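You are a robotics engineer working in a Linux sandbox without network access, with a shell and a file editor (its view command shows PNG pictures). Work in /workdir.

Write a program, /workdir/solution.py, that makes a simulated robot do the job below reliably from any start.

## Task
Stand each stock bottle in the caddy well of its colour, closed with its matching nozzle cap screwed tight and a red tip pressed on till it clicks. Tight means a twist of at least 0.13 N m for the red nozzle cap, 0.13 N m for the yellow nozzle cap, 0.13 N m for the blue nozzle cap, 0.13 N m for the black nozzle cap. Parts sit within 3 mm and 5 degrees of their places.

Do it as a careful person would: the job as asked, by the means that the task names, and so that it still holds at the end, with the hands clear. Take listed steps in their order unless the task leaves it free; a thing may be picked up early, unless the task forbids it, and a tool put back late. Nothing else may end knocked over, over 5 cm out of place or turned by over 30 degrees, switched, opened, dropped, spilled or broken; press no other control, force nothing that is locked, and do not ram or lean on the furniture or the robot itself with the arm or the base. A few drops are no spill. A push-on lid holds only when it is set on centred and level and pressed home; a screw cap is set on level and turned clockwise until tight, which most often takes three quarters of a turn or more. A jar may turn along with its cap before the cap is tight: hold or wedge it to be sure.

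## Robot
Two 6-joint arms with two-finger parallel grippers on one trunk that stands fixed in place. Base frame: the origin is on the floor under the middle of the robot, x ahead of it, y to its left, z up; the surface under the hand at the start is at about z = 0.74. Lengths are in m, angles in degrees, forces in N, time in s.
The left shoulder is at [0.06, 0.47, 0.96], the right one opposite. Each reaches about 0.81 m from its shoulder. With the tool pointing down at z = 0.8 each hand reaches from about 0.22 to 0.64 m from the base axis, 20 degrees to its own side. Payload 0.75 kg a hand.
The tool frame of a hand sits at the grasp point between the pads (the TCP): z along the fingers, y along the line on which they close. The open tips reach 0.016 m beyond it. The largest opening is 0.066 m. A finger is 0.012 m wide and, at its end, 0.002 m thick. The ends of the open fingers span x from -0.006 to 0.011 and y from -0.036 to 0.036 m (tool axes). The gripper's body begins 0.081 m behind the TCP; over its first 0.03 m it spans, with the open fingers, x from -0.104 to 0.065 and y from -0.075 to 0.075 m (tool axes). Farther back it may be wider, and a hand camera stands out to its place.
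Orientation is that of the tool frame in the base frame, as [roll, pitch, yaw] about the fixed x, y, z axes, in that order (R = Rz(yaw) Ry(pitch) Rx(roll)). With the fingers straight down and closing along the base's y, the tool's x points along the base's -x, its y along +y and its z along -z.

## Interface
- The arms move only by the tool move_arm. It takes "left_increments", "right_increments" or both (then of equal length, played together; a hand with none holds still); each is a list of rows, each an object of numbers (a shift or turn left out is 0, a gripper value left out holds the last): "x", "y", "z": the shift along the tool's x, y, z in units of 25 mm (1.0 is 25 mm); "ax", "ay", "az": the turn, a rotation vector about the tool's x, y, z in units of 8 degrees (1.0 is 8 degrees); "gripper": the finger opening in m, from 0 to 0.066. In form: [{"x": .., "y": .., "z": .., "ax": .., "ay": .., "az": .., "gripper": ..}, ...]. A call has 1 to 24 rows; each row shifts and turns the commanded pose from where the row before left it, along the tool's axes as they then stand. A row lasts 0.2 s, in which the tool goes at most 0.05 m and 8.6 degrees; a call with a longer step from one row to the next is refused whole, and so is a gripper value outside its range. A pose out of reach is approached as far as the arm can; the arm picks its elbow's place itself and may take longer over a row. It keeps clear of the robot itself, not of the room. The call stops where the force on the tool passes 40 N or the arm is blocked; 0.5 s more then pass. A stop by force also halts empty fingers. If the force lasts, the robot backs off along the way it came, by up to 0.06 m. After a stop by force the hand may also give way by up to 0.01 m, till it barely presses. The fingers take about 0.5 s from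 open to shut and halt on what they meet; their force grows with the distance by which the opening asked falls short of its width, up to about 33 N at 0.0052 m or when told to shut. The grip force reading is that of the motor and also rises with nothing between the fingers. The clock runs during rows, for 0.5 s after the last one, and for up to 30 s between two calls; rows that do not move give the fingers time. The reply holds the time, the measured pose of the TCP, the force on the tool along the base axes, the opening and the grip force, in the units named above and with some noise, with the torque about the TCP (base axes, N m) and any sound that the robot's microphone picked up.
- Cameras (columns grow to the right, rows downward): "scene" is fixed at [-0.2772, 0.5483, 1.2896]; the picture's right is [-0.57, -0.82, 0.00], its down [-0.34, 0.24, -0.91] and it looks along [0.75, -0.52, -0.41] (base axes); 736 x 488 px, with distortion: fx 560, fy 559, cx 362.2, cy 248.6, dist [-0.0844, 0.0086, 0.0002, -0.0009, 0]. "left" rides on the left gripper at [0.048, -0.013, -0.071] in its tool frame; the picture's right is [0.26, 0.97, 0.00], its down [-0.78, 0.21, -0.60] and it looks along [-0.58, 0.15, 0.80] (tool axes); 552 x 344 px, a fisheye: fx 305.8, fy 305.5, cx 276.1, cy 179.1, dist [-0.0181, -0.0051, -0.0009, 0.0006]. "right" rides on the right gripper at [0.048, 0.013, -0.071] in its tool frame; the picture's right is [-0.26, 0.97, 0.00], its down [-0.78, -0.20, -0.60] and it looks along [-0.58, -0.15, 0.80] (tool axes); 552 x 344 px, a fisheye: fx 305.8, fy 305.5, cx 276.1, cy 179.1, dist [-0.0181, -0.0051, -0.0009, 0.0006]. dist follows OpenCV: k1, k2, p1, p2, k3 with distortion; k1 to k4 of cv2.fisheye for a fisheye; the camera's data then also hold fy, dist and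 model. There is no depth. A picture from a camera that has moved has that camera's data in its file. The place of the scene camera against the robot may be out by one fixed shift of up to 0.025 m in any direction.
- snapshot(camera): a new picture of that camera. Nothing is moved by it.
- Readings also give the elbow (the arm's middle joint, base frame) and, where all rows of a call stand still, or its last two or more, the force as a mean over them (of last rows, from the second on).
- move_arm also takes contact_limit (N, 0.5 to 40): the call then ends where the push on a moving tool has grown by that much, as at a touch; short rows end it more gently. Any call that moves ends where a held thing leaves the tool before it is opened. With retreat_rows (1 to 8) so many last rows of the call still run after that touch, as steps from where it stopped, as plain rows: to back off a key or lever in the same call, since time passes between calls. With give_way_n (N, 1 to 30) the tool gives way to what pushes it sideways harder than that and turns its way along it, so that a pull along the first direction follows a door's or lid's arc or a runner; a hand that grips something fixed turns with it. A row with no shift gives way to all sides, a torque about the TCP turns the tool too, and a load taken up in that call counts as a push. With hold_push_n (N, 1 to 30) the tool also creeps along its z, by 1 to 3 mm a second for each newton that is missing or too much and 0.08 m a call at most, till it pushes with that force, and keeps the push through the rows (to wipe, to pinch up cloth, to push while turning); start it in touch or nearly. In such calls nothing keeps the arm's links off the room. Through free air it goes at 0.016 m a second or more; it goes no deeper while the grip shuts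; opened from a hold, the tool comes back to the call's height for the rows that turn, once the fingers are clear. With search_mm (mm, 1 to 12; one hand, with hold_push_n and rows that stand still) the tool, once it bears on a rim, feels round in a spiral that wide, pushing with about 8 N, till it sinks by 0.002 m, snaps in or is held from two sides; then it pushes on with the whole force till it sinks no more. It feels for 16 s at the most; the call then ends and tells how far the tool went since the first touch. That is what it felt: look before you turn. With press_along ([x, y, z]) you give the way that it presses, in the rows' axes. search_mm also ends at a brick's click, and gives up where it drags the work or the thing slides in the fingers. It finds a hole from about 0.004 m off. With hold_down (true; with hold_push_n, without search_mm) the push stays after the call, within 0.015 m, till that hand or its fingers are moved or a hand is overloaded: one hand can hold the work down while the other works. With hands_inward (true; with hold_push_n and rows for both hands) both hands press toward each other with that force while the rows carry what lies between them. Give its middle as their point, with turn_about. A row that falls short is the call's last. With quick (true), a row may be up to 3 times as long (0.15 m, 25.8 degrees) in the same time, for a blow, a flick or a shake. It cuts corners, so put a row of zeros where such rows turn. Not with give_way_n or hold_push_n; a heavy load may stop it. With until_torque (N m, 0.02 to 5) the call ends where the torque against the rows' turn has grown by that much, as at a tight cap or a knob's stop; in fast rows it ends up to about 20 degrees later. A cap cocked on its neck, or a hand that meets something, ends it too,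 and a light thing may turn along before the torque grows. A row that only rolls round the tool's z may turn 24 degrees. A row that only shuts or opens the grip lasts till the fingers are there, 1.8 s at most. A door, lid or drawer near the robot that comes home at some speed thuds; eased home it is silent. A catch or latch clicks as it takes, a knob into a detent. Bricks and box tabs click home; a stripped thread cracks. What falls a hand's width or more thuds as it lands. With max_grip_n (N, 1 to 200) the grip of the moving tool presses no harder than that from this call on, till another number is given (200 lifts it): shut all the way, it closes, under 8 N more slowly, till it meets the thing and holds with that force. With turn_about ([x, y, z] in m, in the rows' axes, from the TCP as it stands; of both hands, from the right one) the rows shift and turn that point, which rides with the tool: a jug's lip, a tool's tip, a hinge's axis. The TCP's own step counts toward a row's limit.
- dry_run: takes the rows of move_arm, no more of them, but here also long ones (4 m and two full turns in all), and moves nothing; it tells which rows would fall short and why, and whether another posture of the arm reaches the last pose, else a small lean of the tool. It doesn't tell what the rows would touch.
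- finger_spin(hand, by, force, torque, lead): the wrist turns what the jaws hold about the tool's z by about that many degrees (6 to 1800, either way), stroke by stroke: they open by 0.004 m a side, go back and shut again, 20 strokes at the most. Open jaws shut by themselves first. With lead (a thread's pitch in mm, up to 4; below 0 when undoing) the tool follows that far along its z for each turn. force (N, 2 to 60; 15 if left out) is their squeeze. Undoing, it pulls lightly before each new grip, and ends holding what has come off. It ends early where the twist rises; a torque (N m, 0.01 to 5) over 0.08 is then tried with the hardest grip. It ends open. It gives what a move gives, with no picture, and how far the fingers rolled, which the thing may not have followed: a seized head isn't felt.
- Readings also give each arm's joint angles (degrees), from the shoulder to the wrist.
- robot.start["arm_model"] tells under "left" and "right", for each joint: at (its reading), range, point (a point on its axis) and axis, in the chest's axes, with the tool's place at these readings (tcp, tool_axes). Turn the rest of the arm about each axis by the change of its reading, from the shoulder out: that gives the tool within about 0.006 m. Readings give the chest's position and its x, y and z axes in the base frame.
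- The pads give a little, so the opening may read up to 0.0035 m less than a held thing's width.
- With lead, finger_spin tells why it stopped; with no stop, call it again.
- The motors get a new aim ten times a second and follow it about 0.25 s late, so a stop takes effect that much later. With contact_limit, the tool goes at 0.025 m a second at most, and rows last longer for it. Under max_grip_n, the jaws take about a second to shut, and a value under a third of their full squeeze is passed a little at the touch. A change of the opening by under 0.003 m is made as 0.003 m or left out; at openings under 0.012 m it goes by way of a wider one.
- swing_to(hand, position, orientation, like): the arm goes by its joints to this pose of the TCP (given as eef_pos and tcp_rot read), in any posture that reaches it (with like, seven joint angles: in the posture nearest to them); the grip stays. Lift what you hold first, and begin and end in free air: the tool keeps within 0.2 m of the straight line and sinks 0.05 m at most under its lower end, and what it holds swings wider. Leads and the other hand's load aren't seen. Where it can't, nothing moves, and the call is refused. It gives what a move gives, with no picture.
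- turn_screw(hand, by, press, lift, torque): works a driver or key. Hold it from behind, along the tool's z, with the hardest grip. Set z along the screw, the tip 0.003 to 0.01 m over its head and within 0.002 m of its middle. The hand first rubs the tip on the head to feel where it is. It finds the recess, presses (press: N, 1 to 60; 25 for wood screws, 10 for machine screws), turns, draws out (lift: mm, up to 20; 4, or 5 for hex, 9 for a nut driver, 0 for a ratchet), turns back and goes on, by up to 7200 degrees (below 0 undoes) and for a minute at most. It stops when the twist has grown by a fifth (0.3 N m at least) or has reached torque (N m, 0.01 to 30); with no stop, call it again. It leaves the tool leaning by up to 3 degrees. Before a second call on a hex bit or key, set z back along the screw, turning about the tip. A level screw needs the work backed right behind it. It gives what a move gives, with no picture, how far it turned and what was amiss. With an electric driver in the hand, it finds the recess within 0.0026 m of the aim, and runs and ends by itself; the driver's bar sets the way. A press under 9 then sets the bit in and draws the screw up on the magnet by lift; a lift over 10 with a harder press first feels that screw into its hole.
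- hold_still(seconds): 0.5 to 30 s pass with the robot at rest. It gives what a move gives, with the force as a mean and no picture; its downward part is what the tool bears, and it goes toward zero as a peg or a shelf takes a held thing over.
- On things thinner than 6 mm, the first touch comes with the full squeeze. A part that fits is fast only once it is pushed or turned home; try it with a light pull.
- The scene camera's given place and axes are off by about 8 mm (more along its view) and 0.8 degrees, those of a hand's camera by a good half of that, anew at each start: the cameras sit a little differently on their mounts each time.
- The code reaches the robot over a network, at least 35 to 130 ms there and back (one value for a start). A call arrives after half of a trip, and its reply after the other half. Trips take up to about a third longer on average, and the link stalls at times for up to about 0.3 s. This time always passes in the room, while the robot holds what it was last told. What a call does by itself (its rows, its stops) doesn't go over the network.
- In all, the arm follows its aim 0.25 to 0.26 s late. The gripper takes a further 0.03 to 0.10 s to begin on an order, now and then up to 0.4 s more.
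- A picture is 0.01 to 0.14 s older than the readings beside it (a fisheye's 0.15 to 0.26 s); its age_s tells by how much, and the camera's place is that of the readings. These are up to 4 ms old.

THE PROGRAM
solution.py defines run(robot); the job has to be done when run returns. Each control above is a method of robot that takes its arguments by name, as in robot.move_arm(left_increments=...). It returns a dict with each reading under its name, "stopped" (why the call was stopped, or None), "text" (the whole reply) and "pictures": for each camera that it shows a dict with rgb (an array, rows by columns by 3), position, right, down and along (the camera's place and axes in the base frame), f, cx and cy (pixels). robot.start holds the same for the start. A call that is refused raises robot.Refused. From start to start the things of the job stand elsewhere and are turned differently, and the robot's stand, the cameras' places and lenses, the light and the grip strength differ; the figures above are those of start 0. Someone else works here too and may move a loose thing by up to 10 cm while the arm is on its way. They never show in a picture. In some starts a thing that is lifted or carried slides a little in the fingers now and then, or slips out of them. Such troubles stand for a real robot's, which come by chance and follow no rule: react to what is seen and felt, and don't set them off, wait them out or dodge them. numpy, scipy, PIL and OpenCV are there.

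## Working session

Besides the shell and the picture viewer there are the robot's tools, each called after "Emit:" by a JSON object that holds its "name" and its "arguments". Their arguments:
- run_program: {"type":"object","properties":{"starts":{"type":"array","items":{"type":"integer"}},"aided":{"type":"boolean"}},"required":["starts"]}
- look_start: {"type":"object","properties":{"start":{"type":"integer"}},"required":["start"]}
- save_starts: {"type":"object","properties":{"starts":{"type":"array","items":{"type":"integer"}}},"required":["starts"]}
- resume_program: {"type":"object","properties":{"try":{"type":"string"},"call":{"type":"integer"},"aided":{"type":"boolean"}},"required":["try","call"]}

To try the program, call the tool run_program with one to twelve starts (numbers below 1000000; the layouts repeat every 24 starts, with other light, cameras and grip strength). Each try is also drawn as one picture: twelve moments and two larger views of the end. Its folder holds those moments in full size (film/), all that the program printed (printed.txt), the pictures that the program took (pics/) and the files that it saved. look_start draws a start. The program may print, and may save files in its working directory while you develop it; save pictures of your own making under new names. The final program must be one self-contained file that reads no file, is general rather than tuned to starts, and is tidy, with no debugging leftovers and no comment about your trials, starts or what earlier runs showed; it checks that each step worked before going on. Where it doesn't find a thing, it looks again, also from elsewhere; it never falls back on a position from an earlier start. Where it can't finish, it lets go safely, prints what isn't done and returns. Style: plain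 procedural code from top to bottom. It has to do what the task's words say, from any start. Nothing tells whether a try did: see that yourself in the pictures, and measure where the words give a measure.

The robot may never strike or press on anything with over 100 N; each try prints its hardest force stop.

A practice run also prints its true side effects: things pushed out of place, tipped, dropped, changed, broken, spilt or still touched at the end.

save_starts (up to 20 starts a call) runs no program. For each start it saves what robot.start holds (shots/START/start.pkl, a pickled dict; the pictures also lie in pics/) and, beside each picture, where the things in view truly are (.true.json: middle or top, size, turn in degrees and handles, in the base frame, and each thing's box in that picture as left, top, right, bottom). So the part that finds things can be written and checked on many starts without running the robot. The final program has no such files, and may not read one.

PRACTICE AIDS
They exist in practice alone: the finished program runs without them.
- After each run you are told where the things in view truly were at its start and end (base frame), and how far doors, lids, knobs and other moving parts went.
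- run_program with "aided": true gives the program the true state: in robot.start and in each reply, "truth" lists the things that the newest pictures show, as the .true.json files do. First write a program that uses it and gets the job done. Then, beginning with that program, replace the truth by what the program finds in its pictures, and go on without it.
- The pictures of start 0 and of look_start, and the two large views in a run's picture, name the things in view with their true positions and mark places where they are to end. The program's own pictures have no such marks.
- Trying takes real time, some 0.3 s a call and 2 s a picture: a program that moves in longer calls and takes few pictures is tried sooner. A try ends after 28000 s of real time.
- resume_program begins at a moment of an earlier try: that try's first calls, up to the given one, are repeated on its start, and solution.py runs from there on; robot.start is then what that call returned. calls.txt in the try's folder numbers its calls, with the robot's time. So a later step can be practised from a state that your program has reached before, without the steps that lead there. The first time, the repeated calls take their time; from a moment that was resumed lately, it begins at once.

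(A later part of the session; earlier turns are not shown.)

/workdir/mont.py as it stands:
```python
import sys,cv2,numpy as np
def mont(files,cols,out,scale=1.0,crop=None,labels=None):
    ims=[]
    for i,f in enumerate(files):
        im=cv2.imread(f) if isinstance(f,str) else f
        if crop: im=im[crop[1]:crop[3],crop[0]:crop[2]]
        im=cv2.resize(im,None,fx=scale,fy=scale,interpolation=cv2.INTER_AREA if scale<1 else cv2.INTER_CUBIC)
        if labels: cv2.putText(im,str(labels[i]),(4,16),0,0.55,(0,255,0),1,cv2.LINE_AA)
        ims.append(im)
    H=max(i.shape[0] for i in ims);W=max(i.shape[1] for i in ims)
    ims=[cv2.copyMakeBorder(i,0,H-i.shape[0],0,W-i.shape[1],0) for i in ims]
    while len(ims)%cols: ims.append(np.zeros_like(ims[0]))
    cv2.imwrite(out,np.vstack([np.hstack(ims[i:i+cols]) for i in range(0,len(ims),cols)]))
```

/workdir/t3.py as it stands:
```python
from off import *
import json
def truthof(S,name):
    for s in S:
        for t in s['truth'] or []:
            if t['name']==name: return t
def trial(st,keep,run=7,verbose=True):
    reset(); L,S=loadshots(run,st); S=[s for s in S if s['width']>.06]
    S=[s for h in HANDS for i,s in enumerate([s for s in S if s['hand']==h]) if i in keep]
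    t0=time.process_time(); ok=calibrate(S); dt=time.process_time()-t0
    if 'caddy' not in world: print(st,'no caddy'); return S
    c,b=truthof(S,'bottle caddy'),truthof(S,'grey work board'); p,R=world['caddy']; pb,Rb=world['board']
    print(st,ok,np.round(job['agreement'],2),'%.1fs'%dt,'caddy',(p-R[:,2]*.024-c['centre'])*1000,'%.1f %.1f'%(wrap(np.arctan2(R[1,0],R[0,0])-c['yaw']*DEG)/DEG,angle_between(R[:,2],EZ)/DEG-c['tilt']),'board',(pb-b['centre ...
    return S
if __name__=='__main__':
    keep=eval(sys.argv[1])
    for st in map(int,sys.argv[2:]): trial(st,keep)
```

View /workdir/v/end028.png

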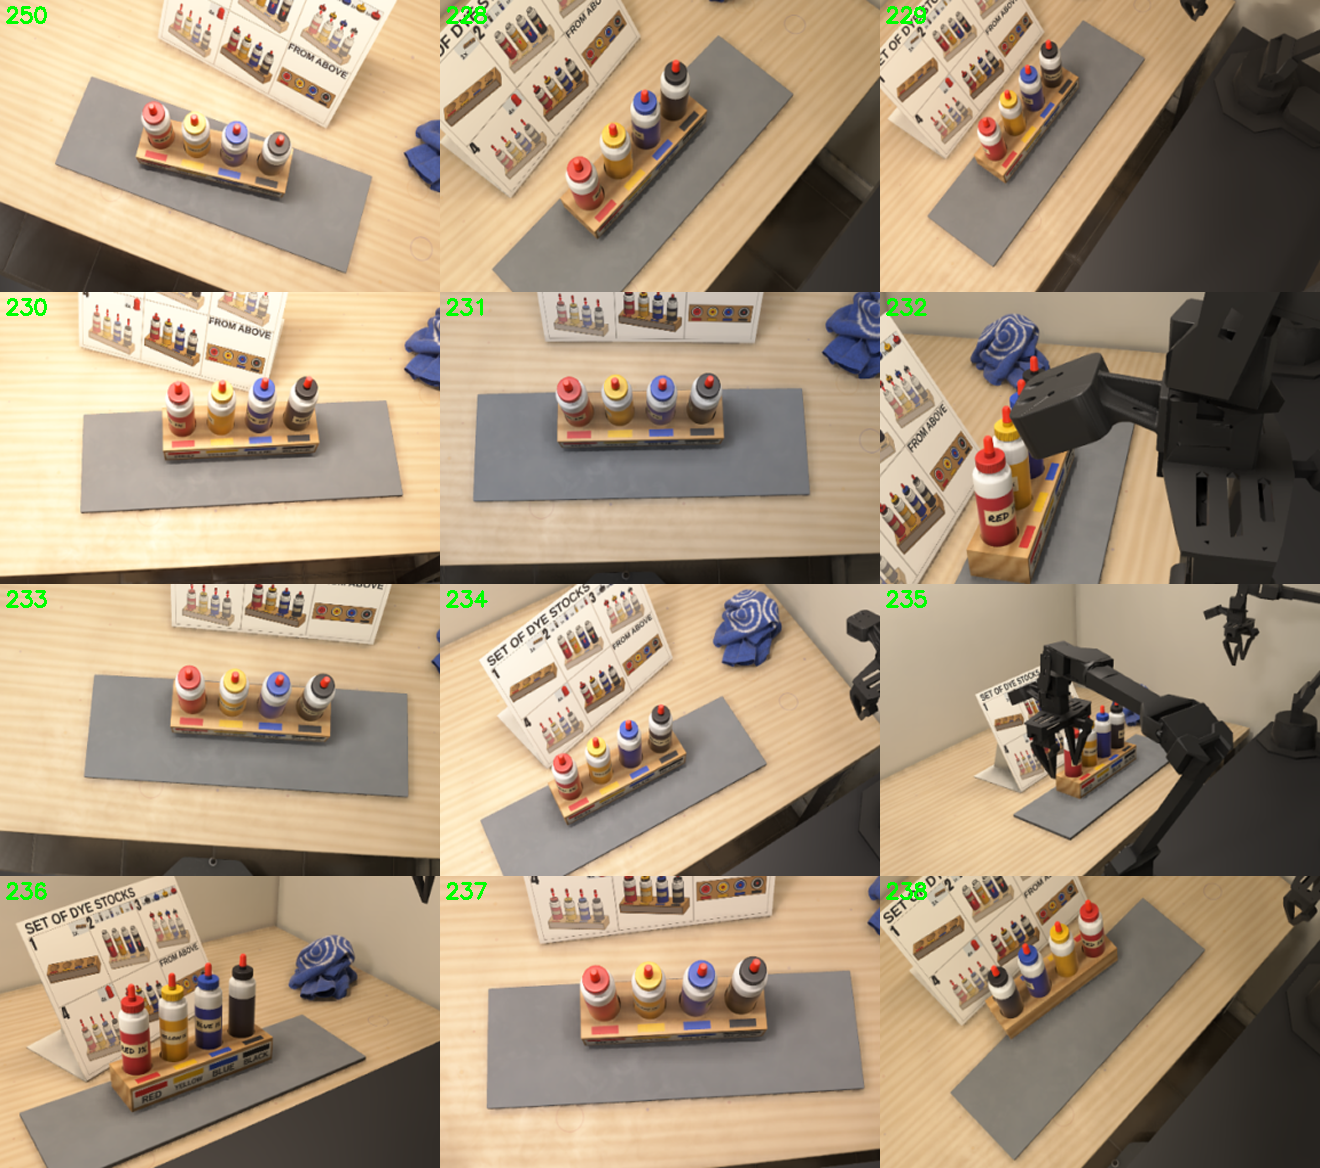

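Emit:
{"name": "run_program", "arguments": {"starts": [239,240,241,242,243,244,245,246,247,248,249,251], "aided": false}}

```text
start 239: the program ran to its end; ended at 1570 s after 799 calls; force stops 0; side effects: none; picture: runs/029_start239/film.png
truly, at the start (base frame, m): bottle caddy middle [0.493, -0.065, 0.773], turned -90.0 degrees; red stock bottle middle [0.482, 0.213, 0.83], turned -111.0 degrees; yellow stock bottle middle [0.393, 0.368, 0.766], turned -180.0 degrees; blue stock bottle middle [0.505, 0.139, 0.83], turned -86.0 degrees; black stock bottle middle [0.362, 0.109, 0.83], turned 174.0 degrees; red nozzle cap middle [0.38, -0.362, 0.766], turned -74.0 degrees; red nozzle tip middle [0.411, 0.005, 0.755], turned 103.0 degrees; yellow nozzle cap middle [0.518, -0.36, 0.766], turned -57.0 degrees; red nozzle tip middle [0.406, -0.057, 0.755], turned 85.0 degrees; blue nozzle cap middle [0.415, -0.295, 0.766], turned -154.0 degrees; red nozzle tip middle [0.36, -0.088, 0.755], turned -3.0 degrees; black nozzle cap middle [0.512, -0.289, 0.766], turned -23.0 degrees; red nozzle tip middle [0.369, -0.259, 0.755], turned 85.0 degrees; grey work board middle [0.455, -0.065, 0.744], turned -90.0 degrees; stock leaflet middle [0.729, -0.116, 0.873], turned -99.0 degrees
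truly, at the end (base frame, m): bottle caddy middle [0.493, -0.065, 0.773], turned -90.0 degrees; red stock bottle middle [0.501, 0.048, 0.838], turned -133.0 degrees; yellow stock bottle middle [0.5, -0.028, 0.838], turned -167.0 degrees; blue stock bottle middle [0.5, -0.101, 0.838], turned 151.0 degrees; black stock bottle middle [0.501, -0.177, 0.838], turned 134.0 degrees; red nozzle cap middle [0.501, 0.048, 0.925], turned -118.0 degrees; red nozzle tip middle [0.501, -0.177, 0.938], turned 100.0 degrees; yellow nozzle cap middle [0.5, -0.028, 0.925], turned 52.0 degrees; red nozzle tip middle [0.501, 0.048, 0.938], turned -57.0 degrees; blue nozzle cap middle [0.5, -0.101, 0.925], turned 74.0 degrees; red nozzle tip middle [0.5, -0.101, 0.938], turned 116.0 degrees; black nozzle cap middle [0.501, -0.177, 0.925], turned -145.0 degrees; red nozzle tip middle [0.5, -0.028, 0.938], turned -10.0 degrees

start 240: the program ran to its end; ended at 1573 s after 807 calls; force stops 0; side effects: none; picture: runs/029_start240/film.png
truly, at the start (base frame, m): bottle caddy middle [0.493, -0.015, 0.773], turned -90.0 degrees; red stock bottle middle [0.617, 0.413, 0.766], turned -27.0 degrees; yellow stock bottle middle [0.41, 0.289, 0.83], turned 9.0 degrees; blue stock bottle middle [0.48, 0.21, 0.83], turned 177.0 degrees; black stock bottle middle [0.359, 0.176, 0.83], turned 140.0 degrees; red nozzle cap middle [0.344, -0.271, 0.763], turned -27.0 degrees; red nozzle tip middle [0.356, 0.083, 0.755], turned -148.0 degrees; yellow nozzle cap middle [0.5, -0.295, 0.766], turned 90.0 degrees; red nozzle tip middle [0.383, 0.011, 0.755], turned 106.0 degrees; blue nozzle cap middle [0.423, -0.311, 0.766], turned -114.0 degrees; red nozzle tip middle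 [0.39, 0.117, 0.755], turned -36.0 degrees; black nozzle cap middle [0.543, -0.236, 0.766], turned -29.0 degrees; red nozzle tip middle [0.46, -0.202, 0.755], turned 52.0 degrees; grey work board middle [0.455, -0.015, 0.744], turned -90.0 degrees
truly, at the end (base frame, m): bottle caddy middle [0.493, -0.015, 0.773], turned -90.0 degrees; red stock bottle middle [0.502, 0.098, 0.838], turned -154.0 degrees; yellow stock bottle middle [0.5, 0.024, 0.838], turned -7.0 degrees; blue stock bottle middle [0.5, -0.053, 0.838], turned -64.0 degrees; black stock bottle middle [0.5, -0.128, 0.838], turned 91.0 degrees; red nozzle cap middle [0.502, 0.098, 0.925], turned -55.0 degrees; red nozzle tip middle [0.502, 0.098, 0.938], turned 127.0 degrees; yellow nozzle cap middle [0.5, 0.024, 0.925], turned 37.0 degrees; red nozzle tip middle [0.5, -0.053, 0.938], turned -71.0 degrees; blue nozzle cap middle [0.5, -0.053, 0.925], turned -29.0 degrees; red nozzle tip middle [0.5, 0.024, 0.938], turned 156.0 degrees; black nozzle cap middle [0.5, -0.128, 0.925], turned 131.0 degrees; red nozzle tip middle [0.5, -0.128, 0.938], turned -172.0 degrees

start 241: the program ran to its end; ended at 1586 s after 802 calls; force stops 0; side effects: none; picture: runs/029_start241/film.png
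truly, at the start (base frame, m): bottle caddy middle [0.413, -0.133, 0.773], turned 2.0 degrees; red stock bottle middle [0.449, -0.001, 0.83], turned 33.0 degrees; yellow stock bottle middle [0.334, 0.25, 0.83], turned 12.0 degrees; blue stock bottle middle [0.483, 0.144, 0.83], turned 7.0 degrees; black stock bottle middle [0.308, 0.162, 0.83], turned 91.0 degrees; red nozzle cap middle [0.522, -0.342, 0.762], turned -96.0 degrees; red nozzle tip middle [0.308, -0.031, 0.755], turned -77.0 degrees; yellow nozzle cap middle [0.422, -0.319, 0.766], turned 8.0 degrees; red nozzle tip middle [0.284, 0.104, 0.746], turned -158.0 degrees; blue nozzle cap middle [0.286, -0.296, 0.761], turned 97.0 degrees; red nozzle tip middle [0.337, 0.024, 0.755], turned -32.0 degrees; black nozzle cap middle [0.499, -0.277, 0.766], turned -74.0 degrees; red nozzle tip middle [0.328, -0.219, 0.755], turned 34.0 degrees; grey work board middle [0.405, -0.065, 0.744], turned -90.0 degrees; stock leaflet middle [0.683, -0.03, 0.873], turned -89.0 degrees
truly, at the end (base frame, m): bottle caddy middle [0.414, -0.133, 0.773], turned 2.0 degrees; red stock bottle middle [0.301, -0.13, 0.838], turned 61.0 degrees; yellow stock bottle middle [0.376, -0.126, 0.838], turned -19.0 degrees; blue stock bottle middle [0.451, -0.125, 0.838], turned -25.0 degrees; black stock bottle middle [0.527, -0.122, 0.838], turned 16.0 degrees; red nozzle cap middle [0.301, -0.13, 0.925], turned -91.0 degrees; red nozzle tip middle [0.301, -0.13, 0.938], turned 125.0 degrees; yellow nozzle cap middle [0.376, -0.126, 0.925], turned -78.0 degrees; red nozzle tip middle [0.451, -0.125, 0.938], turned 161.0 degrees; blue nozzle cap middle [0.451, -0.125, 0.925], turned 43.0 degrees; red nozzle tip middle [0.376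, -0.126, 0.938], turned 63.0 degrees; black nozzle cap middle [0.527, -0.122, 0.925], turned 92.0 degrees; red nozzle tip middle [0.527, -0.122, 0.938], turned -166.0 degrees

start 242: the program ran to its end; ended at 1639 s after 851 calls; force stops 0; side effects: none; picture: runs/029_start242/film.png
truly, at the start (base frame, m): bottle caddy middle [0.493, -0.015, 0.773], turned -90.0 degrees; red stock bottle middle [0.512, 0.295, 0.83], turned 15.0 degrees; yellow stock bottle middle [0.407, 0.408, 0.765], turned 2.0 degrees; blue stock bottle middle [0.505, 0.189, 0.83], turned -86.0 degrees; black stock bottle middle [0.361, 0.15, 0.83], turned -83.0 degrees; red nozzle cap middle [0.319, -0.314, 0.757], turned 78.0 degrees; red nozzle tip middle [0.415, 0.108, 0.755], turned -46.0 degrees; yellow nozzle cap middle [0.565, -0.266, 0.763], turned -26.0 degrees; red nozzle tip middle [0.422, 0.069, 0.755], turned 12.0 degrees; blue nozzle cap middle [0.378, -0.218, 0.766], turned 11.0 degrees; red nozzle tip middle [0.428, -0.022, 0.755], turned -36.0 degrees; black nozzle cap middle [0.443, -0.233, 0.766], turned -57.0 degrees; red nozzle tip middle [0.374, -0.149, 0.755], turned 1.0 degrees; grey work board middle [0.455, -0.015, 0.744], turned -90.0 degrees
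truly, at the end (base frame, m): bottle caddy middle [0.493, -0.015, 0.773], turned -90.0 degrees; red stock bottle middle [0.501, 0.098, 0.838], turned -20.0 degrees; yellow stock bottle middle [0.501, 0.023, 0.838], turned -54.0 degrees; blue stock bottle middle [0.502, -0.052, 0.838], turned -63.0 degrees; black stock bottle middle [0.501, -0.128, 0.838], turned -115.0 degrees; red nozzle cap middle [0.501, 0.098, 0.925], turned 29.0 degrees; red nozzle tip middle [0.501, 0.098, 0.938], turned 120.0 degrees; yellow nozzle cap middle [0.501, 0.023, 0.925], turned -122.0 degrees; red nozzle tip middle [0.501, -0.128, 0.938], turned 119.0 degrees; blue nozzle cap middle [0.502, -0.052, 0.925], turned -61.0 degrees; red nozzle tip middle [0.501, 0.023, 0.938], turned -178.0 degrees; black nozzle cap middle [0.501, -0.128, 0.925], turned -148.0 degrees; red nozzle tip middle [0.502, -0.052, 0.938], turned -147.0 degrees

start 243: the program ran to its end; ended at 1581 s after 825 calls; force stops 0; side effects: none; picture: runs/029_start243/film.png
truly, at the start (base frame, m): bottle caddy middle [0.493, -0.015, 0.773], turned -90.0 degrees; red stock bottle middle [0.535, 0.303, 0.83], turned 173.0 degrees; yellow stock bottle middle [0.455, 0.286, 0.83], turned 58.0 degrees; blue stock bottle middle [0.543, 0.214, 0.83], turned -51.0 degrees; black stock bottle middle [0.399, 0.168, 0.83], turned 106.0 degrees; red nozzle cap middle [0.402, -0.266, 0.766], turned -143.0 degrees; red nozzle tip middle [0.347, 0.002, 0.751], turned -178.0 degrees; yellow nozzle cap middle [0.317, -0.248, 0.757], turned 47.0 degrees; red nozzle tip middle [0.36, 0.048, 0.755], turned 101.0 degrees; blue nozzle cap middle [0.573, -0.238, 0.762], turned 59.0 degrees; red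 nozzle tip middle [0.396, -0.016, 0.755], turned 70.0 degrees; black nozzle cap middle [0.483, -0.271, 0.766], turned 80.0 degrees; red nozzle tip middle [0.421, -0.155, 0.755], turned 47.0 degrees; grey work board middle [0.455, -0.015, 0.744], turned -90.0 degrees; stock leaflet middle [0.743, 0.084, 0.873], turned -97.0 degrees
truly, at the end (base frame, m): bottle caddy middle [0.494, -0.015, 0.773], turned -90.0 degrees; red stock bottle middle [0.502, 0.097, 0.838], turned 144.0 degrees; yellow stock bottle middle [0.502, 0.024, 0.838], turned 36.0 degrees; blue stock bottle middle [0.504, -0.052, 0.838], turned 113.0 degrees; black stock bottle middle [0.502, -0.128, 0.838], turned 58.0 degrees; red nozzle cap middle [0.502, 0.097, 0.925], turned 174.0 degrees; red nozzle tip middle [0.504, -0.052, 0.938], turned -74.0 degrees; yellow nozzle cap middle [0.502, 0.024, 0.925], turned 31.0 degrees; red nozzle tip middle [0.502, 0.097, 0.938], turned 155.0 degrees; blue nozzle cap middle [0.504, -0.052, 0.925], turned 3.0 degrees; red nozzle tip middle [0.502, 0.024, 0.938], turned -65.0 degrees; black nozzle cap middle [0.502, -0.128, 0.925], turned 9.0 degrees; red nozzle tip middle [0.502, -0.128, 0.938], turned -136.0 degrees

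start 244: the program ran to its end; ended at 1533 s after 787 calls; force stops 0; side effects: none; picture: runs/029_start244/film.png
truly, at the start (base frame, m): bottle caddy middle [0.493, -0.015, 0.773], turned -90.0 degrees; red stock bottle middle [0.665, 0.348, 0.766], turned -87.0 degrees; yellow stock bottle middle [0.418, 0.268, 0.83], turned -76.0 degrees; blue stock bottle middle [0.525, 0.186, 0.83], turned -32.0 degrees; black stock bottle middle [0.406, 0.169, 0.83], turned 92.0 degrees; red nozzle cap middle [0.451, -0.235, 0.766], turned 175.0 degrees; red nozzle tip middle [0.389, -0.014, 0.755], turned -13.0 degrees; yellow nozzle cap middle [0.509, -0.273, 0.766], turned -9.0 degrees; red nozzle tip middle [0.418, 0.017, 0.755], turned -53.0 degrees; blue nozzle cap middle [0.319, -0.263, 0.757], turned -74.0 degrees; red nozzle tip middle [0.384, 0.11, 0.755], turned 33.0 degrees; black nozzle cap middle [0.549, -0.218, 0.766], turned 84.0 degrees; red nozzle tip middle [0.382, -0.152, 0.755], turned -1.0 degrees; grey work board middle [0.455, -0.015, 0.744], turned -90.0 degrees; stock leaflet middle [0.712, -0.031, 0.873], turned -88.0 degrees
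truly, at the end (base frame, m): bottle caddy middle [0.493, -0.015, 0.773], turned -90.0 degrees; red stock bottle middle [0.5, 0.098, 0.838], turned -106.0 degrees; yellow stock bottle middle [0.5, 0.023, 0.838], turned -95.0 degrees; blue stock bottle middle [0.5, -0.054, 0.838], turned -86.0 degrees; black stock bottle middle [0.501, -0.127, 0.838], turned 55.0 degrees; red nozzle cap middle [0.5, 0.098, 0.925], turned -126.0 degrees; red nozzle tip middle [0.501, -0.127, 0.938], turned 135.0 degrees; yellow nozzle cap middle [0.5, 0.023, 0.925], turned -67.0 degrees; red nozzle tip middle [0.5, -0.054, 0.938], turned 129.0 degrees; blue nozzle cap middle [0.5, -0.054, 0.925], turned -128.0 degrees; red nozzle tip middle [0.5, 0.023, 0.938], turned 101.0 degrees; black nozzle cap middle [0.501, -0.127, 0.925], turned -92.0 degrees; red nozzle tip middle [0.5, 0.098, 0.938], turned -123.0 degrees

start 245: the program ran to its end; ended at 1735 s after 872 calls; force stops 0; side effects: none; picture: runs/029_start245/film.png
truly, at the start (base frame, m): bottle caddy middle [0.493, -0.015, 0.773], turned -90.0 degrees; red stock bottle middle [0.549, 0.265, 0.83], turned -10.0 degrees; yellow stock bottle middle [0.415, 0.301, 0.83], turned 61.0 degrees; blue stock bottle middle [0.505, 0.189, 0.83], turned -86.0 degrees; black stock bottle middle [0.371, 0.228, 0.83], turned 90.0 degrees; red nozzle cap middle [0.396, -0.303, 0.766], turned 18.0 degrees; red nozzle tip middle [0.416, 0.111, 0.755], turned 74.0 degrees; yellow nozzle cap middle [0.46, -0.303, 0.766], turned 119.0 degrees; red nozzle tip middle [0.369, 0.004, 0.755], turned -30.0 degrees; blue nozzle cap middle [0.314, -0.257, 0.757], turned 159.0 degrees; red nozzle tip middle [0.366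, 0.101, 0.755], turned -65.0 degrees; black nozzle cap middle [0.541, -0.232, 0.766], turned -41.0 degrees; red nozzle tip middle [0.334, -0.12, 0.746], turned 175.0 degrees; grey work board middle [0.455, -0.015, 0.744], turned -90.0 degrees
truly, at the end (base frame, m): bottle caddy middle [0.493, -0.015, 0.773], turned -90.0 degrees; red stock bottle middle [0.502, 0.097, 0.838], turned -33.0 degrees; yellow stock bottle middle [0.5, 0.023, 0.838], turned 74.0 degrees; blue stock bottle middle [0.501, -0.052, 0.838], turned -69.0 degrees; black stock bottle middle [0.499, -0.127, 0.838], turned 12.0 degrees; red nozzle cap middle [0.502, 0.097, 0.925], turned -15.0 degrees; red nozzle tip middle [0.5, 0.023, 0.938], turned -133.0 degrees; yellow nozzle cap middle [0.5, 0.023, 0.925], turned 117.0 degrees; red nozzle tip middle [0.501, -0.052, 0.938], turned -83.0 degrees; blue nozzle cap middle [0.501, -0.052, 0.925], turned -174.0 degrees; red nozzle tip middle [0.502, 0.097, 0.938], turned 112.0 degrees; black nozzle cap middle [0.499, -0.127, 0.925], turned 132.0 degrees; red nozzle tip middle [0.5, -0.127, 0.938], turned 18.0 degrees
Trouble: the red tip is not where it was.

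start 246: the program ran to its end; ended at 1810 s after 907 calls; force stops 0; side effects: none; picture: runs/029_start246/film.png
truly, at the start (base frame, m): bottle caddy middle [0.512, -0.098, 0.772], turned 88.0 degrees; red stock bottle middle [0.454, 0.3, 0.83], turned -52.0 degrees; yellow stock bottle middle [0.365, 0.299, 0.83], turned 125.0 degrees; blue stock bottle middle [0.455, 0.189, 0.83], turned -86.0 degrees; black stock bottle middle [0.334, 0.206, 0.83], turned 88.0 degrees; red nozzle cap middle [0.31, -0.284, 0.766], turned 157.0 degrees; red nozzle tip middle [0.347, -0.011, 0.755], turned -17.0 degrees; yellow nozzle cap middle [0.45, -0.295, 0.766], turned 90.0 degrees; red nozzle tip middle [0.397, -0.012, 0.755], turned -77.0 degrees; blue nozzle cap middle [0.389, -0.225, 0.766], turned 128.0 degrees; red nozzle tip middle [0.387, 0.081, 0.755], turned 16.0 degrees; black nozzle cap middle [0.523, -0.294, 0.762], turned -155.0 degrees; red nozzle tip middle [0.339, -0.155, 0.755], turned 80.0 degrees; grey work board middle [0.405, -0.015, 0.744], turned -90.0 degrees; stock leaflet middle [0.697, -0.037, 0.873], turned -94.0 degrees
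truly, at the end (base frame, m): bottle caddy middle [0.518, -0.099, 0.771], turned 89.0 degrees; red stock bottle middle [0.518, -0.21, 0.837], turned -106.0 degrees; yellow stock bottle middle [0.521, -0.136, 0.836], turned 81.0 degrees; blue stock bottle middle [0.522, -0.061, 0.836], turned 132.0 degrees; black stock bottle middle [0.522, 0.014, 0.836], turned -10.0 degrees; red nozzle cap middle [0.533, -0.21, 0.923], turned 66.0 degrees; red nozzle tip middle [0.539, 0.014, 0.935], turned 173.0 degrees; yellow nozzle cap middle [0.536, -0.136, 0.923], turned -3.0 degrees; red nozzle tip middle [0.535, -0.21, 0.936], turned 136.0 degrees; blue nozzle cap middle [0.536, -0.061, 0.922], turned -60.0 degrees; red nozzle tip middle [0.539, -0.061, 0.935], turned 0.0 degrees; black nozzle cap middle [0.537, 0.014, 0.922], turned -75.0 degrees; red nozzle tip middle [0.538, -0.136, 0.936], turned -68.0 degrees
Trouble: the fingers have missed the red tip.

start 247: the program ran to its end; ended at 1724 s after 851 calls; force stops 0; side effects: none; picture: runs/029_start247/film.png
truly, at the start (base frame, m): bottle caddy middle [0.543, -0.015, 0.773], turned -90.0 degrees; red stock bottle middle [0.567, 0.299, 0.83], turned 120.0 degrees; yellow stock bottle middle [0.467, 0.424, 0.765], turned 2.0 degrees; blue stock bottle middle [0.555, 0.189, 0.83], turned -86.0 degrees; black stock bottle middle [0.406, 0.179, 0.83], turned -164.0 degrees; red nozzle cap middle [0.43, -0.287, 0.766], turned -136.0 degrees; red nozzle tip middle [0.463, 0.141, 0.755], turned 100.0 degrees; yellow nozzle cap middle [0.5, -0.294, 0.766], turned -127.0 degrees; red nozzle tip middle [0.412, 0.029, 0.755], turned 99.0 degrees; blue nozzle cap middle [0.356, -0.267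, 0.757], turned -44.0 degrees; red nozzle tip middle [0.41, 0.128, 0.755], turned 84.0 degrees; black nozzle cap middle [0.55, -0.22, 0.766], turned 90.0 degrees; red nozzle tip middle [0.446, -0.074, 0.755], turned 54.0 degrees; grey work board middle [0.505, -0.015, 0.744], turned -90.0 degrees
truly, at the end (base frame, m): bottle caddy middle [0.543, -0.015, 0.773], turned -90.0 degrees; red stock bottle middle [0.55, 0.097, 0.838], turned 81.0 degrees; yellow stock bottle middle [0.552, 0.022, 0.838], turned -145.0 degrees; blue stock bottle middle [0.551, -0.053, 0.838], turned -75.0 degrees; black stock bottle middle [0.55, -0.127, 0.838], turned 162.0 degrees; red nozzle cap middle [0.55, 0.097, 0.925], turned 166.0 degrees; red nozzle tip middle [0.552, 0.022, 0.938], turned -160.0 degrees; yellow nozzle cap middle [0.552, 0.022, 0.925], turned -142.0 degrees; red nozzle tip middle [0.55, -0.127, 0.938], turned 141.0 degrees; blue nozzle cap middle [0.551, -0.053, 0.925], turned -85.0 degrees; red nozzle tip middle [0.551, -0.053, 0.938], turned -175.0 degrees; black nozzle cap middle [0.55, -0.127, 0.925], turned -55.0 degrees; red nozzle tip middle [0.55, 0.097, 0.938], turned -145.0 degrees

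start 248: the program ran to its end; ended at 1711 s after 862 calls; force stops 0; side effects: none; picture: runs/029_start248/film.png
truly, at the start (base frame, m): bottle caddy middle [0.484, -0.066, 0.773], turned 94.0 degrees; red stock bottle middle [0.455, 0.222, 0.83], turned -98.0 degrees; yellow stock bottle middle [0.41, 0.368, 0.766], turned -1.0 degrees; blue stock bottle middle [0.455, 0.139, 0.83], turned -86.0 degrees; black stock bottle middle [0.314, 0.154, 0.83], turned 104.0 degrees; red nozzle cap middle [0.41, -0.364, 0.766], turned -98.0 degrees; red nozzle tip middle [0.341, 0.065, 0.755], turned -29.0 degrees; yellow nozzle cap middle [0.331, -0.272, 0.766], turned -5.0 degrees; red nozzle tip middle [0.315, -0.014, 0.755], turned -33.0 degrees; blue nozzle cap middle [0.291, -0.331, 0.762], turned 113.0 degrees; red nozzle tip middle [0.368, -0.016, 0.755], turned 61.0 degrees; black nozzle cap middle [0.52, -0.312, 0.762], turned -68.0 degrees; red nozzle tip middle [0.381, 0.113, 0.755], turned -9.0 degrees; grey work board middle [0.405, -0.065, 0.744], turned -90.0 degrees; stock leaflet middle [0.677, -0.106, 0.873], turned -96.0 degrees
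truly, at the end (base frame, m): bottle caddy middle [0.484, -0.066, 0.773], turned 94.0 degrees; red stock bottle middle [0.483, -0.18, 0.838], turned -54.0 degrees; yellow stock bottle middle [0.479, -0.105, 0.838], turned 43.0 degrees; blue stock bottle middle [0.474, -0.029, 0.838], turned -31.0 degrees; black stock bottle middle [0.47, 0.046, 0.838], turned 90.0 degrees; red nozzle cap middle [0.483, -0.18, 0.925], turned 176.0 degrees; red nozzle tip middle [0.474, -0.029, 0.938], turned 151.0 degrees; yellow nozzle cap middle [0.479, -0.105, 0.925], turned 94.0 degrees; red nozzle tip middle [0.479, -0.105, 0.938], turned 2.0 degrees; blue nozzle cap middle [0.474, -0.029, 0.925], turned 81.0 degrees; red nozzle tip middle [0.47, 0.046, 0.938], turned 173.0 degrees; black nozzle cap middle [0.47, 0.046, 0.925], turned -104.0 degrees; red nozzle tip middle [0.483, -0.18, 0.938], turned 82.0 degrees

start 249: the program ran to its end; ended at 1629 s after 825 calls; force stops 0; side effects: none; picture: runs/029_start249/film.png
truly, at the start (base frame, m): bottle caddy middle [0.53, -0.03, 0.773], turned -107.0 degrees; red stock bottle middle [0.552, 0.292, 0.83], turned 45.0 degrees; yellow stock bottle middle [0.471, 0.28, 0.83], turned 171.0 degrees; blue stock bottle middle [0.438, 0.197, 0.83], turned -125.0 degrees; black stock bottle middle [0.365, 0.184, 0.83], turned -89.0 degrees; red nozzle cap middle [0.568, -0.261, 0.762], turned 150.0 degrees; red nozzle tip middle [0.373, 0.094, 0.755], turned -57.0 degrees; yellow nozzle cap middle [0.485, -0.247, 0.766], turned -85.0 degrees; red nozzle tip middle [0.403, -0.048, 0.755], turned 62.0 degrees; blue nozzle cap middle [0.345, -0.304, 0.763], turned -36.0 degrees; red nozzle tip middle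 [0.406, 0.052, 0.755], turned -24.0 degrees; black nozzle cap middle [0.42, -0.235, 0.766], turned 73.0 degrees; red nozzle tip middle [0.586, 0.171, 0.746], turned 71.0 degrees; grey work board middle [0.455, -0.015, 0.744], turned -90.0 degrees
truly, at the end (base frame, m): bottle caddy middle [0.53, -0.03, 0.773], turned -107.0 degrees; red stock bottle middle [0.57, 0.073, 0.838], turned 42.0 degrees; yellow stock bottle middle [0.549, 0.002, 0.838], turned -160.0 degrees; blue stock bottle middle [0.526, -0.069, 0.838], turned 118.0 degrees; black stock bottle middle [0.503, -0.14, 0.838], turned -152.0 degrees; red nozzle cap middle [0.57, 0.073, 0.925], turned 62.0 degrees; red nozzle tip middle [0.526, -0.069, 0.938], turned 5.0 degrees; yellow nozzle cap middle [0.549, 0.002, 0.925], turned 14.0 degrees; red nozzle tip middle [0.549, 0.002, 0.938], turned -31.0 degrees; blue nozzle cap middle [0.526, -0.069, 0.925], turned -156.0 degrees; red nozzle tip middle [0.57, 0.073, 0.938], turned 174.0 degrees; black nozzle cap middle [0.503, -0.14, 0.925], turned -8.0 degrees; red nozzle tip middle [0.503, -0.14, 0.938], turned -139.0 degrees

start 251: the program ran to its end; ended at 2507 s after 1203 calls; force stops 0; side effects: none; picture: runs/029_start251/film.png
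truly, at the start (base frame, m): bottle caddy middle [0.543, -0.015, 0.773], turned -90.0 degrees; red stock bottle middle [0.51, 0.301, 0.83], turned -112.0 degrees; yellow stock bottle middle [0.412, 0.262, 0.83], turned -3.0 degrees; blue stock bottle middle [0.57, 0.192, 0.83], turned 66.0 degrees; black stock bottle middle [0.455, 0.189, 0.83], turned -80.0 degrees; red nozzle cap middle [0.541, -0.3, 0.766], turned -57.0 degrees; red nozzle tip middle [0.45, 0.124, 0.755], turned 106.0 degrees; yellow nozzle cap middle [0.586, -0.234, 0.766], turned -115.0 degrees; red nozzle tip middle [0.476, 0.075, 0.755], turned 82.0 degrees; blue nozzle cap middle [0.462, -0.307, 0.766], turned -75.0 degrees; red nozzle tip middle [0.428, -0.037, 0.755], turned -33.0 degrees; black nozzle cap middle [0.392, -0.28, 0.762], turned -20.0 degrees; red nozzle tip middle [0.505, -0.19, 0.755], turned -6.0 degrees; grey work board middle [0.505, -0.015, 0.744], turned -90.0 degrees
truly, at the end (base frame, m): bottle caddy middle [0.543, -0.015, 0.773], turned -90.0 degrees; red stock bottle middle [0.551, 0.097, 0.838], turned -164.0 degrees; yellow stock bottle middle [0.551, 0.022, 0.838], turned -22.0 degrees; blue stock bottle middle [0.552, -0.053, 0.838], turned -59.0 degrees; black stock bottle middle [0.358, -0.09, 0.821], turned -100.0 degrees; red nozzle cap middle [0.551, 0.097, 0.925], turned -128.0 degrees; red nozzle tip middle [0.551, 0.097, 0.938], turned 83.0 degrees; yellow nozzle cap middle [0.551, 0.022, 0.925], turned 74.0 degrees; red nozzle tip middle [0.551, 0.022, 0.938], turned 134.0 degrees; blue nozzle cap middle [0.552, -0.053, 0.925], turned 128.0 degrees; red nozzle tip middle [0.428, -0.037, 0.755], turned -33.0 degrees; black nozzle cap middle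 [0.392, -0.279, 0.762], turned -20.0 degrees; red nozzle tip middle [0.552, -0.053, 0.938], turned 113.0 degrees
Trouble: there is no way to take the black cap.
Trouble: there is no way to take the black cap.
Trouble: there is no way to take the black cap.
Trouble: there is no way to take the black cap.
Trouble: there is no way to take the black cap.
Trouble: there is no way to take the black cap.
Trouble: there is no way to take the black cap.
Trouble: there is no way to take the black cap.
Trouble: there is no way to take the black cap.
Trouble: there is no way to take the black cap.
Not done: the black bottle still needs its cap screwed tight, a tip pressed on, to be stood in its well.
```

View /workdir/runs/029_start251/film.png

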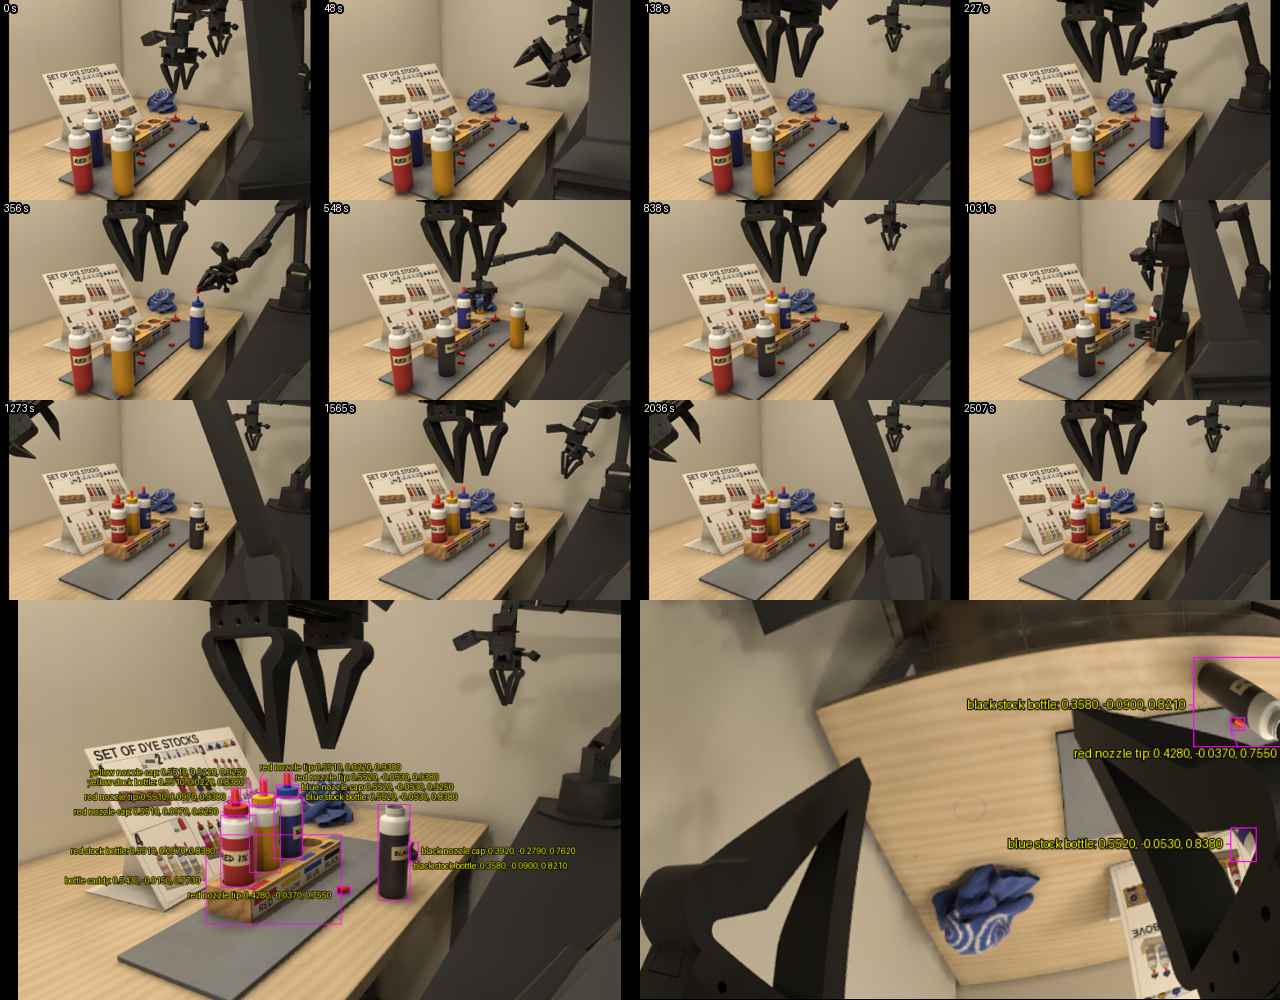

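```bash
cd /workdir; ls runs/029_start251/pics | wc -l; ls runs/029_start251/pics | head -70 | tr '\n' ' '; cat runs/029_start251/pics/$(ls runs/029_start251/pics | grep json | sed -n 6p); grep snapshot runs/029_start251/calls.txt | awk '{printf "%s:%s ",$1,$2}' | cut -c1-1500; cat off.py; cat t8.py | head -40; cat t38.py
```

```text
464
000_left.json 000_left.png 000_right.json 000_right.png 000_scene.json 000_scene.png 006_left.json 006_left.png 011_left.json 011_left.png 015_left.json 015_left.png 019_left.json 019_left.png 023_left.json 023_left.png 027_left.json 027_left.png 031_left.json 031_left.png 035_left.json 035_left.png 043_right.json 043_right.png 048_right.json 048_right.png 052_right.json 052_right.png 056_right.json 056_right.png 060_right.json 060_right.png 064_right.json 064_right.png 068_right.json 068_right.png 077_left.json 077_left.png 089_left.json 089_left.png 093_right.json 093_right.png 1002_left.json 1002_left.png 1005_left.json 1005_left.png 1008_left.json 1008_left.png 1011_left.json 1011_left.png 1015_left.json 1015_left.png 1021_right.json 1021_right.png 1025_right.json 1025_right.png 1028_right.json 1028_right.png 1031_right.json 1031_right.png 1034_right.json 1034_right.png 1037_right.json 1037_right.png 1040_right.json 1040_right.png 1043_right.json 1043_right.png 1049_left.json 1049_left.png {"position": [0.4792, 0.014, 1.0842], "right": [-0.7541, -0.4713, -0.4573], "down": [-0.569, 0.8167, 0.0966], "along": [0.328, 0.3331, -0.884], "f": 305.8, "cx": 276.1, "cy": 179.1, "fy": 305.5, "dist": [-0.0181, -0.0051, -0.0009, 0.0006], "model": "fisheye", "age_s": 0.19}5:6.9 9:15.0 12:19.8 15:24.5 18:30.9 21:36.0 24:42.5 27:48.9 33:62.5 37:70.4 40:75.2 43:79.9 46:86.2 49:92.3 52:98.7 59:143.8 69:160.3 73:166.6 88:196.3 97:209.5 101:215.9 117:248.2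 121:250.9 133:269.8 168:338.3 179:356.9 183:363.5 196:390.8 207:408.7 211:415.3 234:455.4 241:470.0 247:486.7 258:504.1 262:510.2 275:538.9 285:554.8 289:561.3 303:592.6 314:610.1 348:674.7 357:693.2 361:700.7 365:714.6 369:720.0 386:753.9 397:770.5 401:777.6 421:817.6 428:832.2 434:848.4 443:864.9 447:871.1 464:903.6 474:918.4 478:924.9 497:962.0 505:976.6 543:1046.5 556:1066.1 560:1072.0 577:1101.7 587:1119.3 591:1126.3 610:1165.1 617:1180.0 623:1196.3 630:1208.8 634:1215.0 647:1256.9 651:1264.8 654:1269.5 657:1274.3 660:1280.6 663:1286.0 666:1292.6 669:1298.9 675:1312.4 679:1320.3 682:1325.1 685:1329.8 688:1336.3 691:1341.4 694:1348.0 697:1354.3 703:1383.6 707:1391.5 710:1396.2 713:1400.9 716:1407.3 719:1412.5 722:1419.0 725:1425.3 731:1438.8 735:1446.7 738:1451.5 741:1456.2 744:1462.7 747:1467.8 750:1474.4 753:1480.8 759:1509.9 763:1518.0 766:1522.7 769:1527.5 772:1534.1 775:1539.2 778:1545.8 781:1552.1 787:1565.9 791:1573.8 794:1578.5 797:1583.3 800:1589.7 803:1594.8 806:1601.4 809:1607.7 815:1638.1 819:1646.1 822:1650.9 825:1655.7 828:1662.0 831:1667.2 834:1673.8 837:1680.2 843:1693.8 847:1701.7 850:1706.5 853:1711.2 856:1717.6 859:1722.7 862:1729.3 865:1735.6 871:1766.2 875:1774.1 878:1778.9 881:1783.6 884:1790.1 887:1795.2 890:1801.8 893:1808.1 899:1821.6 903:1829.6 906:1834.3 909:1839.0 9
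import pickle,sys,rl,time,glob
from mont import mont
for f in sorted(glob.glob('/workdir/src/[a-i]_*.py')): exec(compile(open(f).read(),f,'exec'))
np.set_printoptions(linewidth=200,suppress=True,precision=2)
def reset():
    world.clear(); things.clear(); job.clear()
    for h in HANDS: arms[h].update(base=SHOULDER[h],offsets=np.zeros(6),mount=np.zeros(6),balance=np.float32([0.95,1,1.08]),held=None)
def loadshots(run,st):
    L=rl.load(run,st); out=[]
    for e in rl.shots(L):
        if e['hand']=='scene': continue
        take_in(e['read']); s=make_shot(e['hand'],e['pic']); s['n']=e['n']; s['truth']=e['truth']; out.append(s)
    return L,out
def bgr(s): return np.clip(s['image'],0,255).astype(np.uint8)[:,:,::-1].copy()
def dots(im,s,X,col=(0,255,0)):
    for u in project(s,np.reshape(X,(-1,3))):
        if np.abs(u).max()<2000: cv2.circle(im,tuple(np.round(u*16).astype(int).tolist()),14,col,-1,cv2.LINE_AA,4)
from t3 import *
def load(st,run=7,keep=[0,1,2,3,5,6,7,9]):
    import os
    reset(); L,S=loadshots(run,st); S=[s for s in S if s['width']>.06]
    if run==7: S=[s for h in HANDS for i,s in enumerate([s for s in S if s['hand']==h]) if i in keep]
    w,a,_=pickle.load(open(f'/tmp/c{st}.pkl','rb')); world.update(w); arms.update(a)
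    return [prepare(s) for s in S]
def gauge(S):
    c=truthof(S,'bottle caddy'); p,R=world['caddy']; b=truthof(S,'grey work board'); Rb=world['board'][1]; G=about(2,np.arctan2(Rb[1,0],Rb[0,0])-b['yaw']*DEG)
    return lambda x:(G@(np.array(x)-c['centre'])+p-R[:,2]*.024)*[1,1,0]+[0,0,x[2]]
def draw(s,ts):
    im=bgr(s)
    for t in ts:
        P=outline(t,s['at'],3.5*norm(middle(t)-s['at'])/305)[0]; dots(im,s,P)
    return im
PARTS=[dict(kind=k,colour=c) for k in('bottle','cap') for c in COLOURS]+[dict(kind='tip',colour='red') for _ in range(4)]
for i,p in enumerate(PARTS): p['number']=i
if __name__=='__main__':
  for st in map(int,sys.argv[1:]):
    S=load(st); to=gauge(S); t0=time.process_time(); out=[]
    T=[t for s in S[::-1] for t in s['truth']]
    for _ in range(2):
      for part in PARTS:
        if len(other_things(part))==len(things):
            t=search(part,S)
            if t: things.append(t)
    for part in PARTS:
        t=([t for t in things if t['number']==part['number']]+[None])[0]
        if t is None: out.append('MISSING '+name(part)); continue
        t.update(best_fit(t,S,.002)); c=along_axis(t,length(t)/2)
        tt=min([x for x in T if x['name'].endswith(t['kind']) and x['name'].startswith(t['colour'])],key=lambda x:norm(to(x['centre'])-c))
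        e=(c-to(tt['centre']))*1000
        (norm(e)>2.2 or abs(np.arccos(t['axis'][2])/DEG-tt['tilt'])>5 or t['agreement']<.6) and out.append('%s%s %s t%d/%d a%.2f c%.2f e%d'%(t['colour'][:3],t['kind'][0],np.round(e).astype(int),np.arccos(t['axis'][2])/DEG,tt['tilt'],t['agreement'],t['contrast'],t['evidence'])+(' !!' if norm(e)>5 else ''))
    print(st,'%.0fs'%(time.process_time()-t0),' | '.join(out))
  mont([draw(s,things) for s in S],4,'v/a.png',.9)
from dv import *
r=Run(int(sys.argv[1]),int(sys.argv[2])); ims=[]
for n in map(int,sys.argv[3:]):
    (h,p),=r.by[n][3]['pictures'].items(); ims.append(cv2.imdecode(p['rgb'],1))
mont(ims,2,'v/a.png',1.1,labels=sys.argv[3:])
```

Emit:
{"name": "save_starts", "arguments": {"starts": [251]}}

```text
shots/251: start.pkl, pics/000_scene.true.json, pics/000_right.true.json, pics/000_left.true.json
```

```bash
cd /workdir && ls runs/029_start251/pics | grep json | sort -n | tr '\n' ' ' | sed 's/.json//g; s/_left/L/g; s/_right/R/g'; cat mont.py
```

```text
000L 000R 000_scene 006L 011L 015L 019L 023L 027L 031L 035L 043R 048R 052R 056R 060R 064R 068R 077L 089L 093R 111R 121R 126L 144L 148L 162R 201R 213R 217L 231R 243R 247L 272L 280R 286L 298L 302R 316R 327R 331L 346L 358R 393L 403L 407R 412L 416R 434L 445L 449R 470L 477R 484L 493L 497R 515R 525R 529L 549L 557R 597L 610L 614R 632L 642L 646R 666L 673R 679L 687L 691R 704L 708L 711L 715L 718L 721L 724L 727L 733R 737R 740R 743R 746R 750R 753R 756R 762L 766L 769L 772L 775L 779L 782L 785L 791R 795R 798R 801R 804R 807R 810R 813R 820L 824L 827L 830L 833L 836L 839L 842L 849R 853R 856R 859R 862R 865R 868R 871R 877L 881L 885L 888L 891L 894L 897L 900L 906R 910R 913R 916R 919R 922R 925R 928R 935L 939L 942L 945L 948L 951L 954L 957L 963R 967R 971R 974R 977R 980R 983R 986R 992L 996L 999L 1002L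 1005L 1008L 1011L 1015L 1021R 1025R 1028R 1031R 1034R 1037R 1040R 1043R 1049L 1053L 1056L 1060L 1063L 1066L 1069L 1072L 1078R 1082R 1085R 1088R 1091R 1094R 1097R 1100R 1107L 1111L 1114L 1117L 1120L 1123L 1126L 1129L 1135R 1139R 1142R 1145R 1148R 1151R 1154R 1157R 1164L 1168L 1171L 1174L 1177L 1180L 1183L 1186L 1192R 1196R 1199R 1202R 1205R 1208R 1211R 1214R 1221L 1225L 1228L 1231L 1234L 1237L 1240L 1243L 1249R 1253R 1256R 1259R 1262R 1265R 1268R 1271R import sys,cv2,numpy as np
def mont(files,cols,out,scale=1.0,crop=None,labels=None):
    ims=[]
    for i,f in enumerate(files):
        im=cv2.imread(f) if isinstance(f,str) else f
        if crop: im=im[crop[1]:crop[3],crop[0]:crop[2]]
        im=cv2.resize(im,None,fx=scale,fy=scale,interpolation=cv2.INTER_AREA if scale<1 else cv2.INTER_CUBIC)
        if labels: cv2.putText(im,str(labels[i]),(4,16),0,0.55,(0,255,0),1,cv2.LINE_AA)
        ims.append(im)
    H=max(i.shape[0] for i in ims);W=max(i.shape[1] for i in ims)
    ims=[cv2.copyMakeBorder(i,0,H-i.shape[0],0,W-i.shape[1],0) for i in ims]
    while len(ims)%cols: ims.append(np.zeros_like(ims[0]))
    cv2.imwrite(out,np.vstack([np.hstack(ims[i:i+cols]) for i in range(0,len(ims),cols)]))
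```

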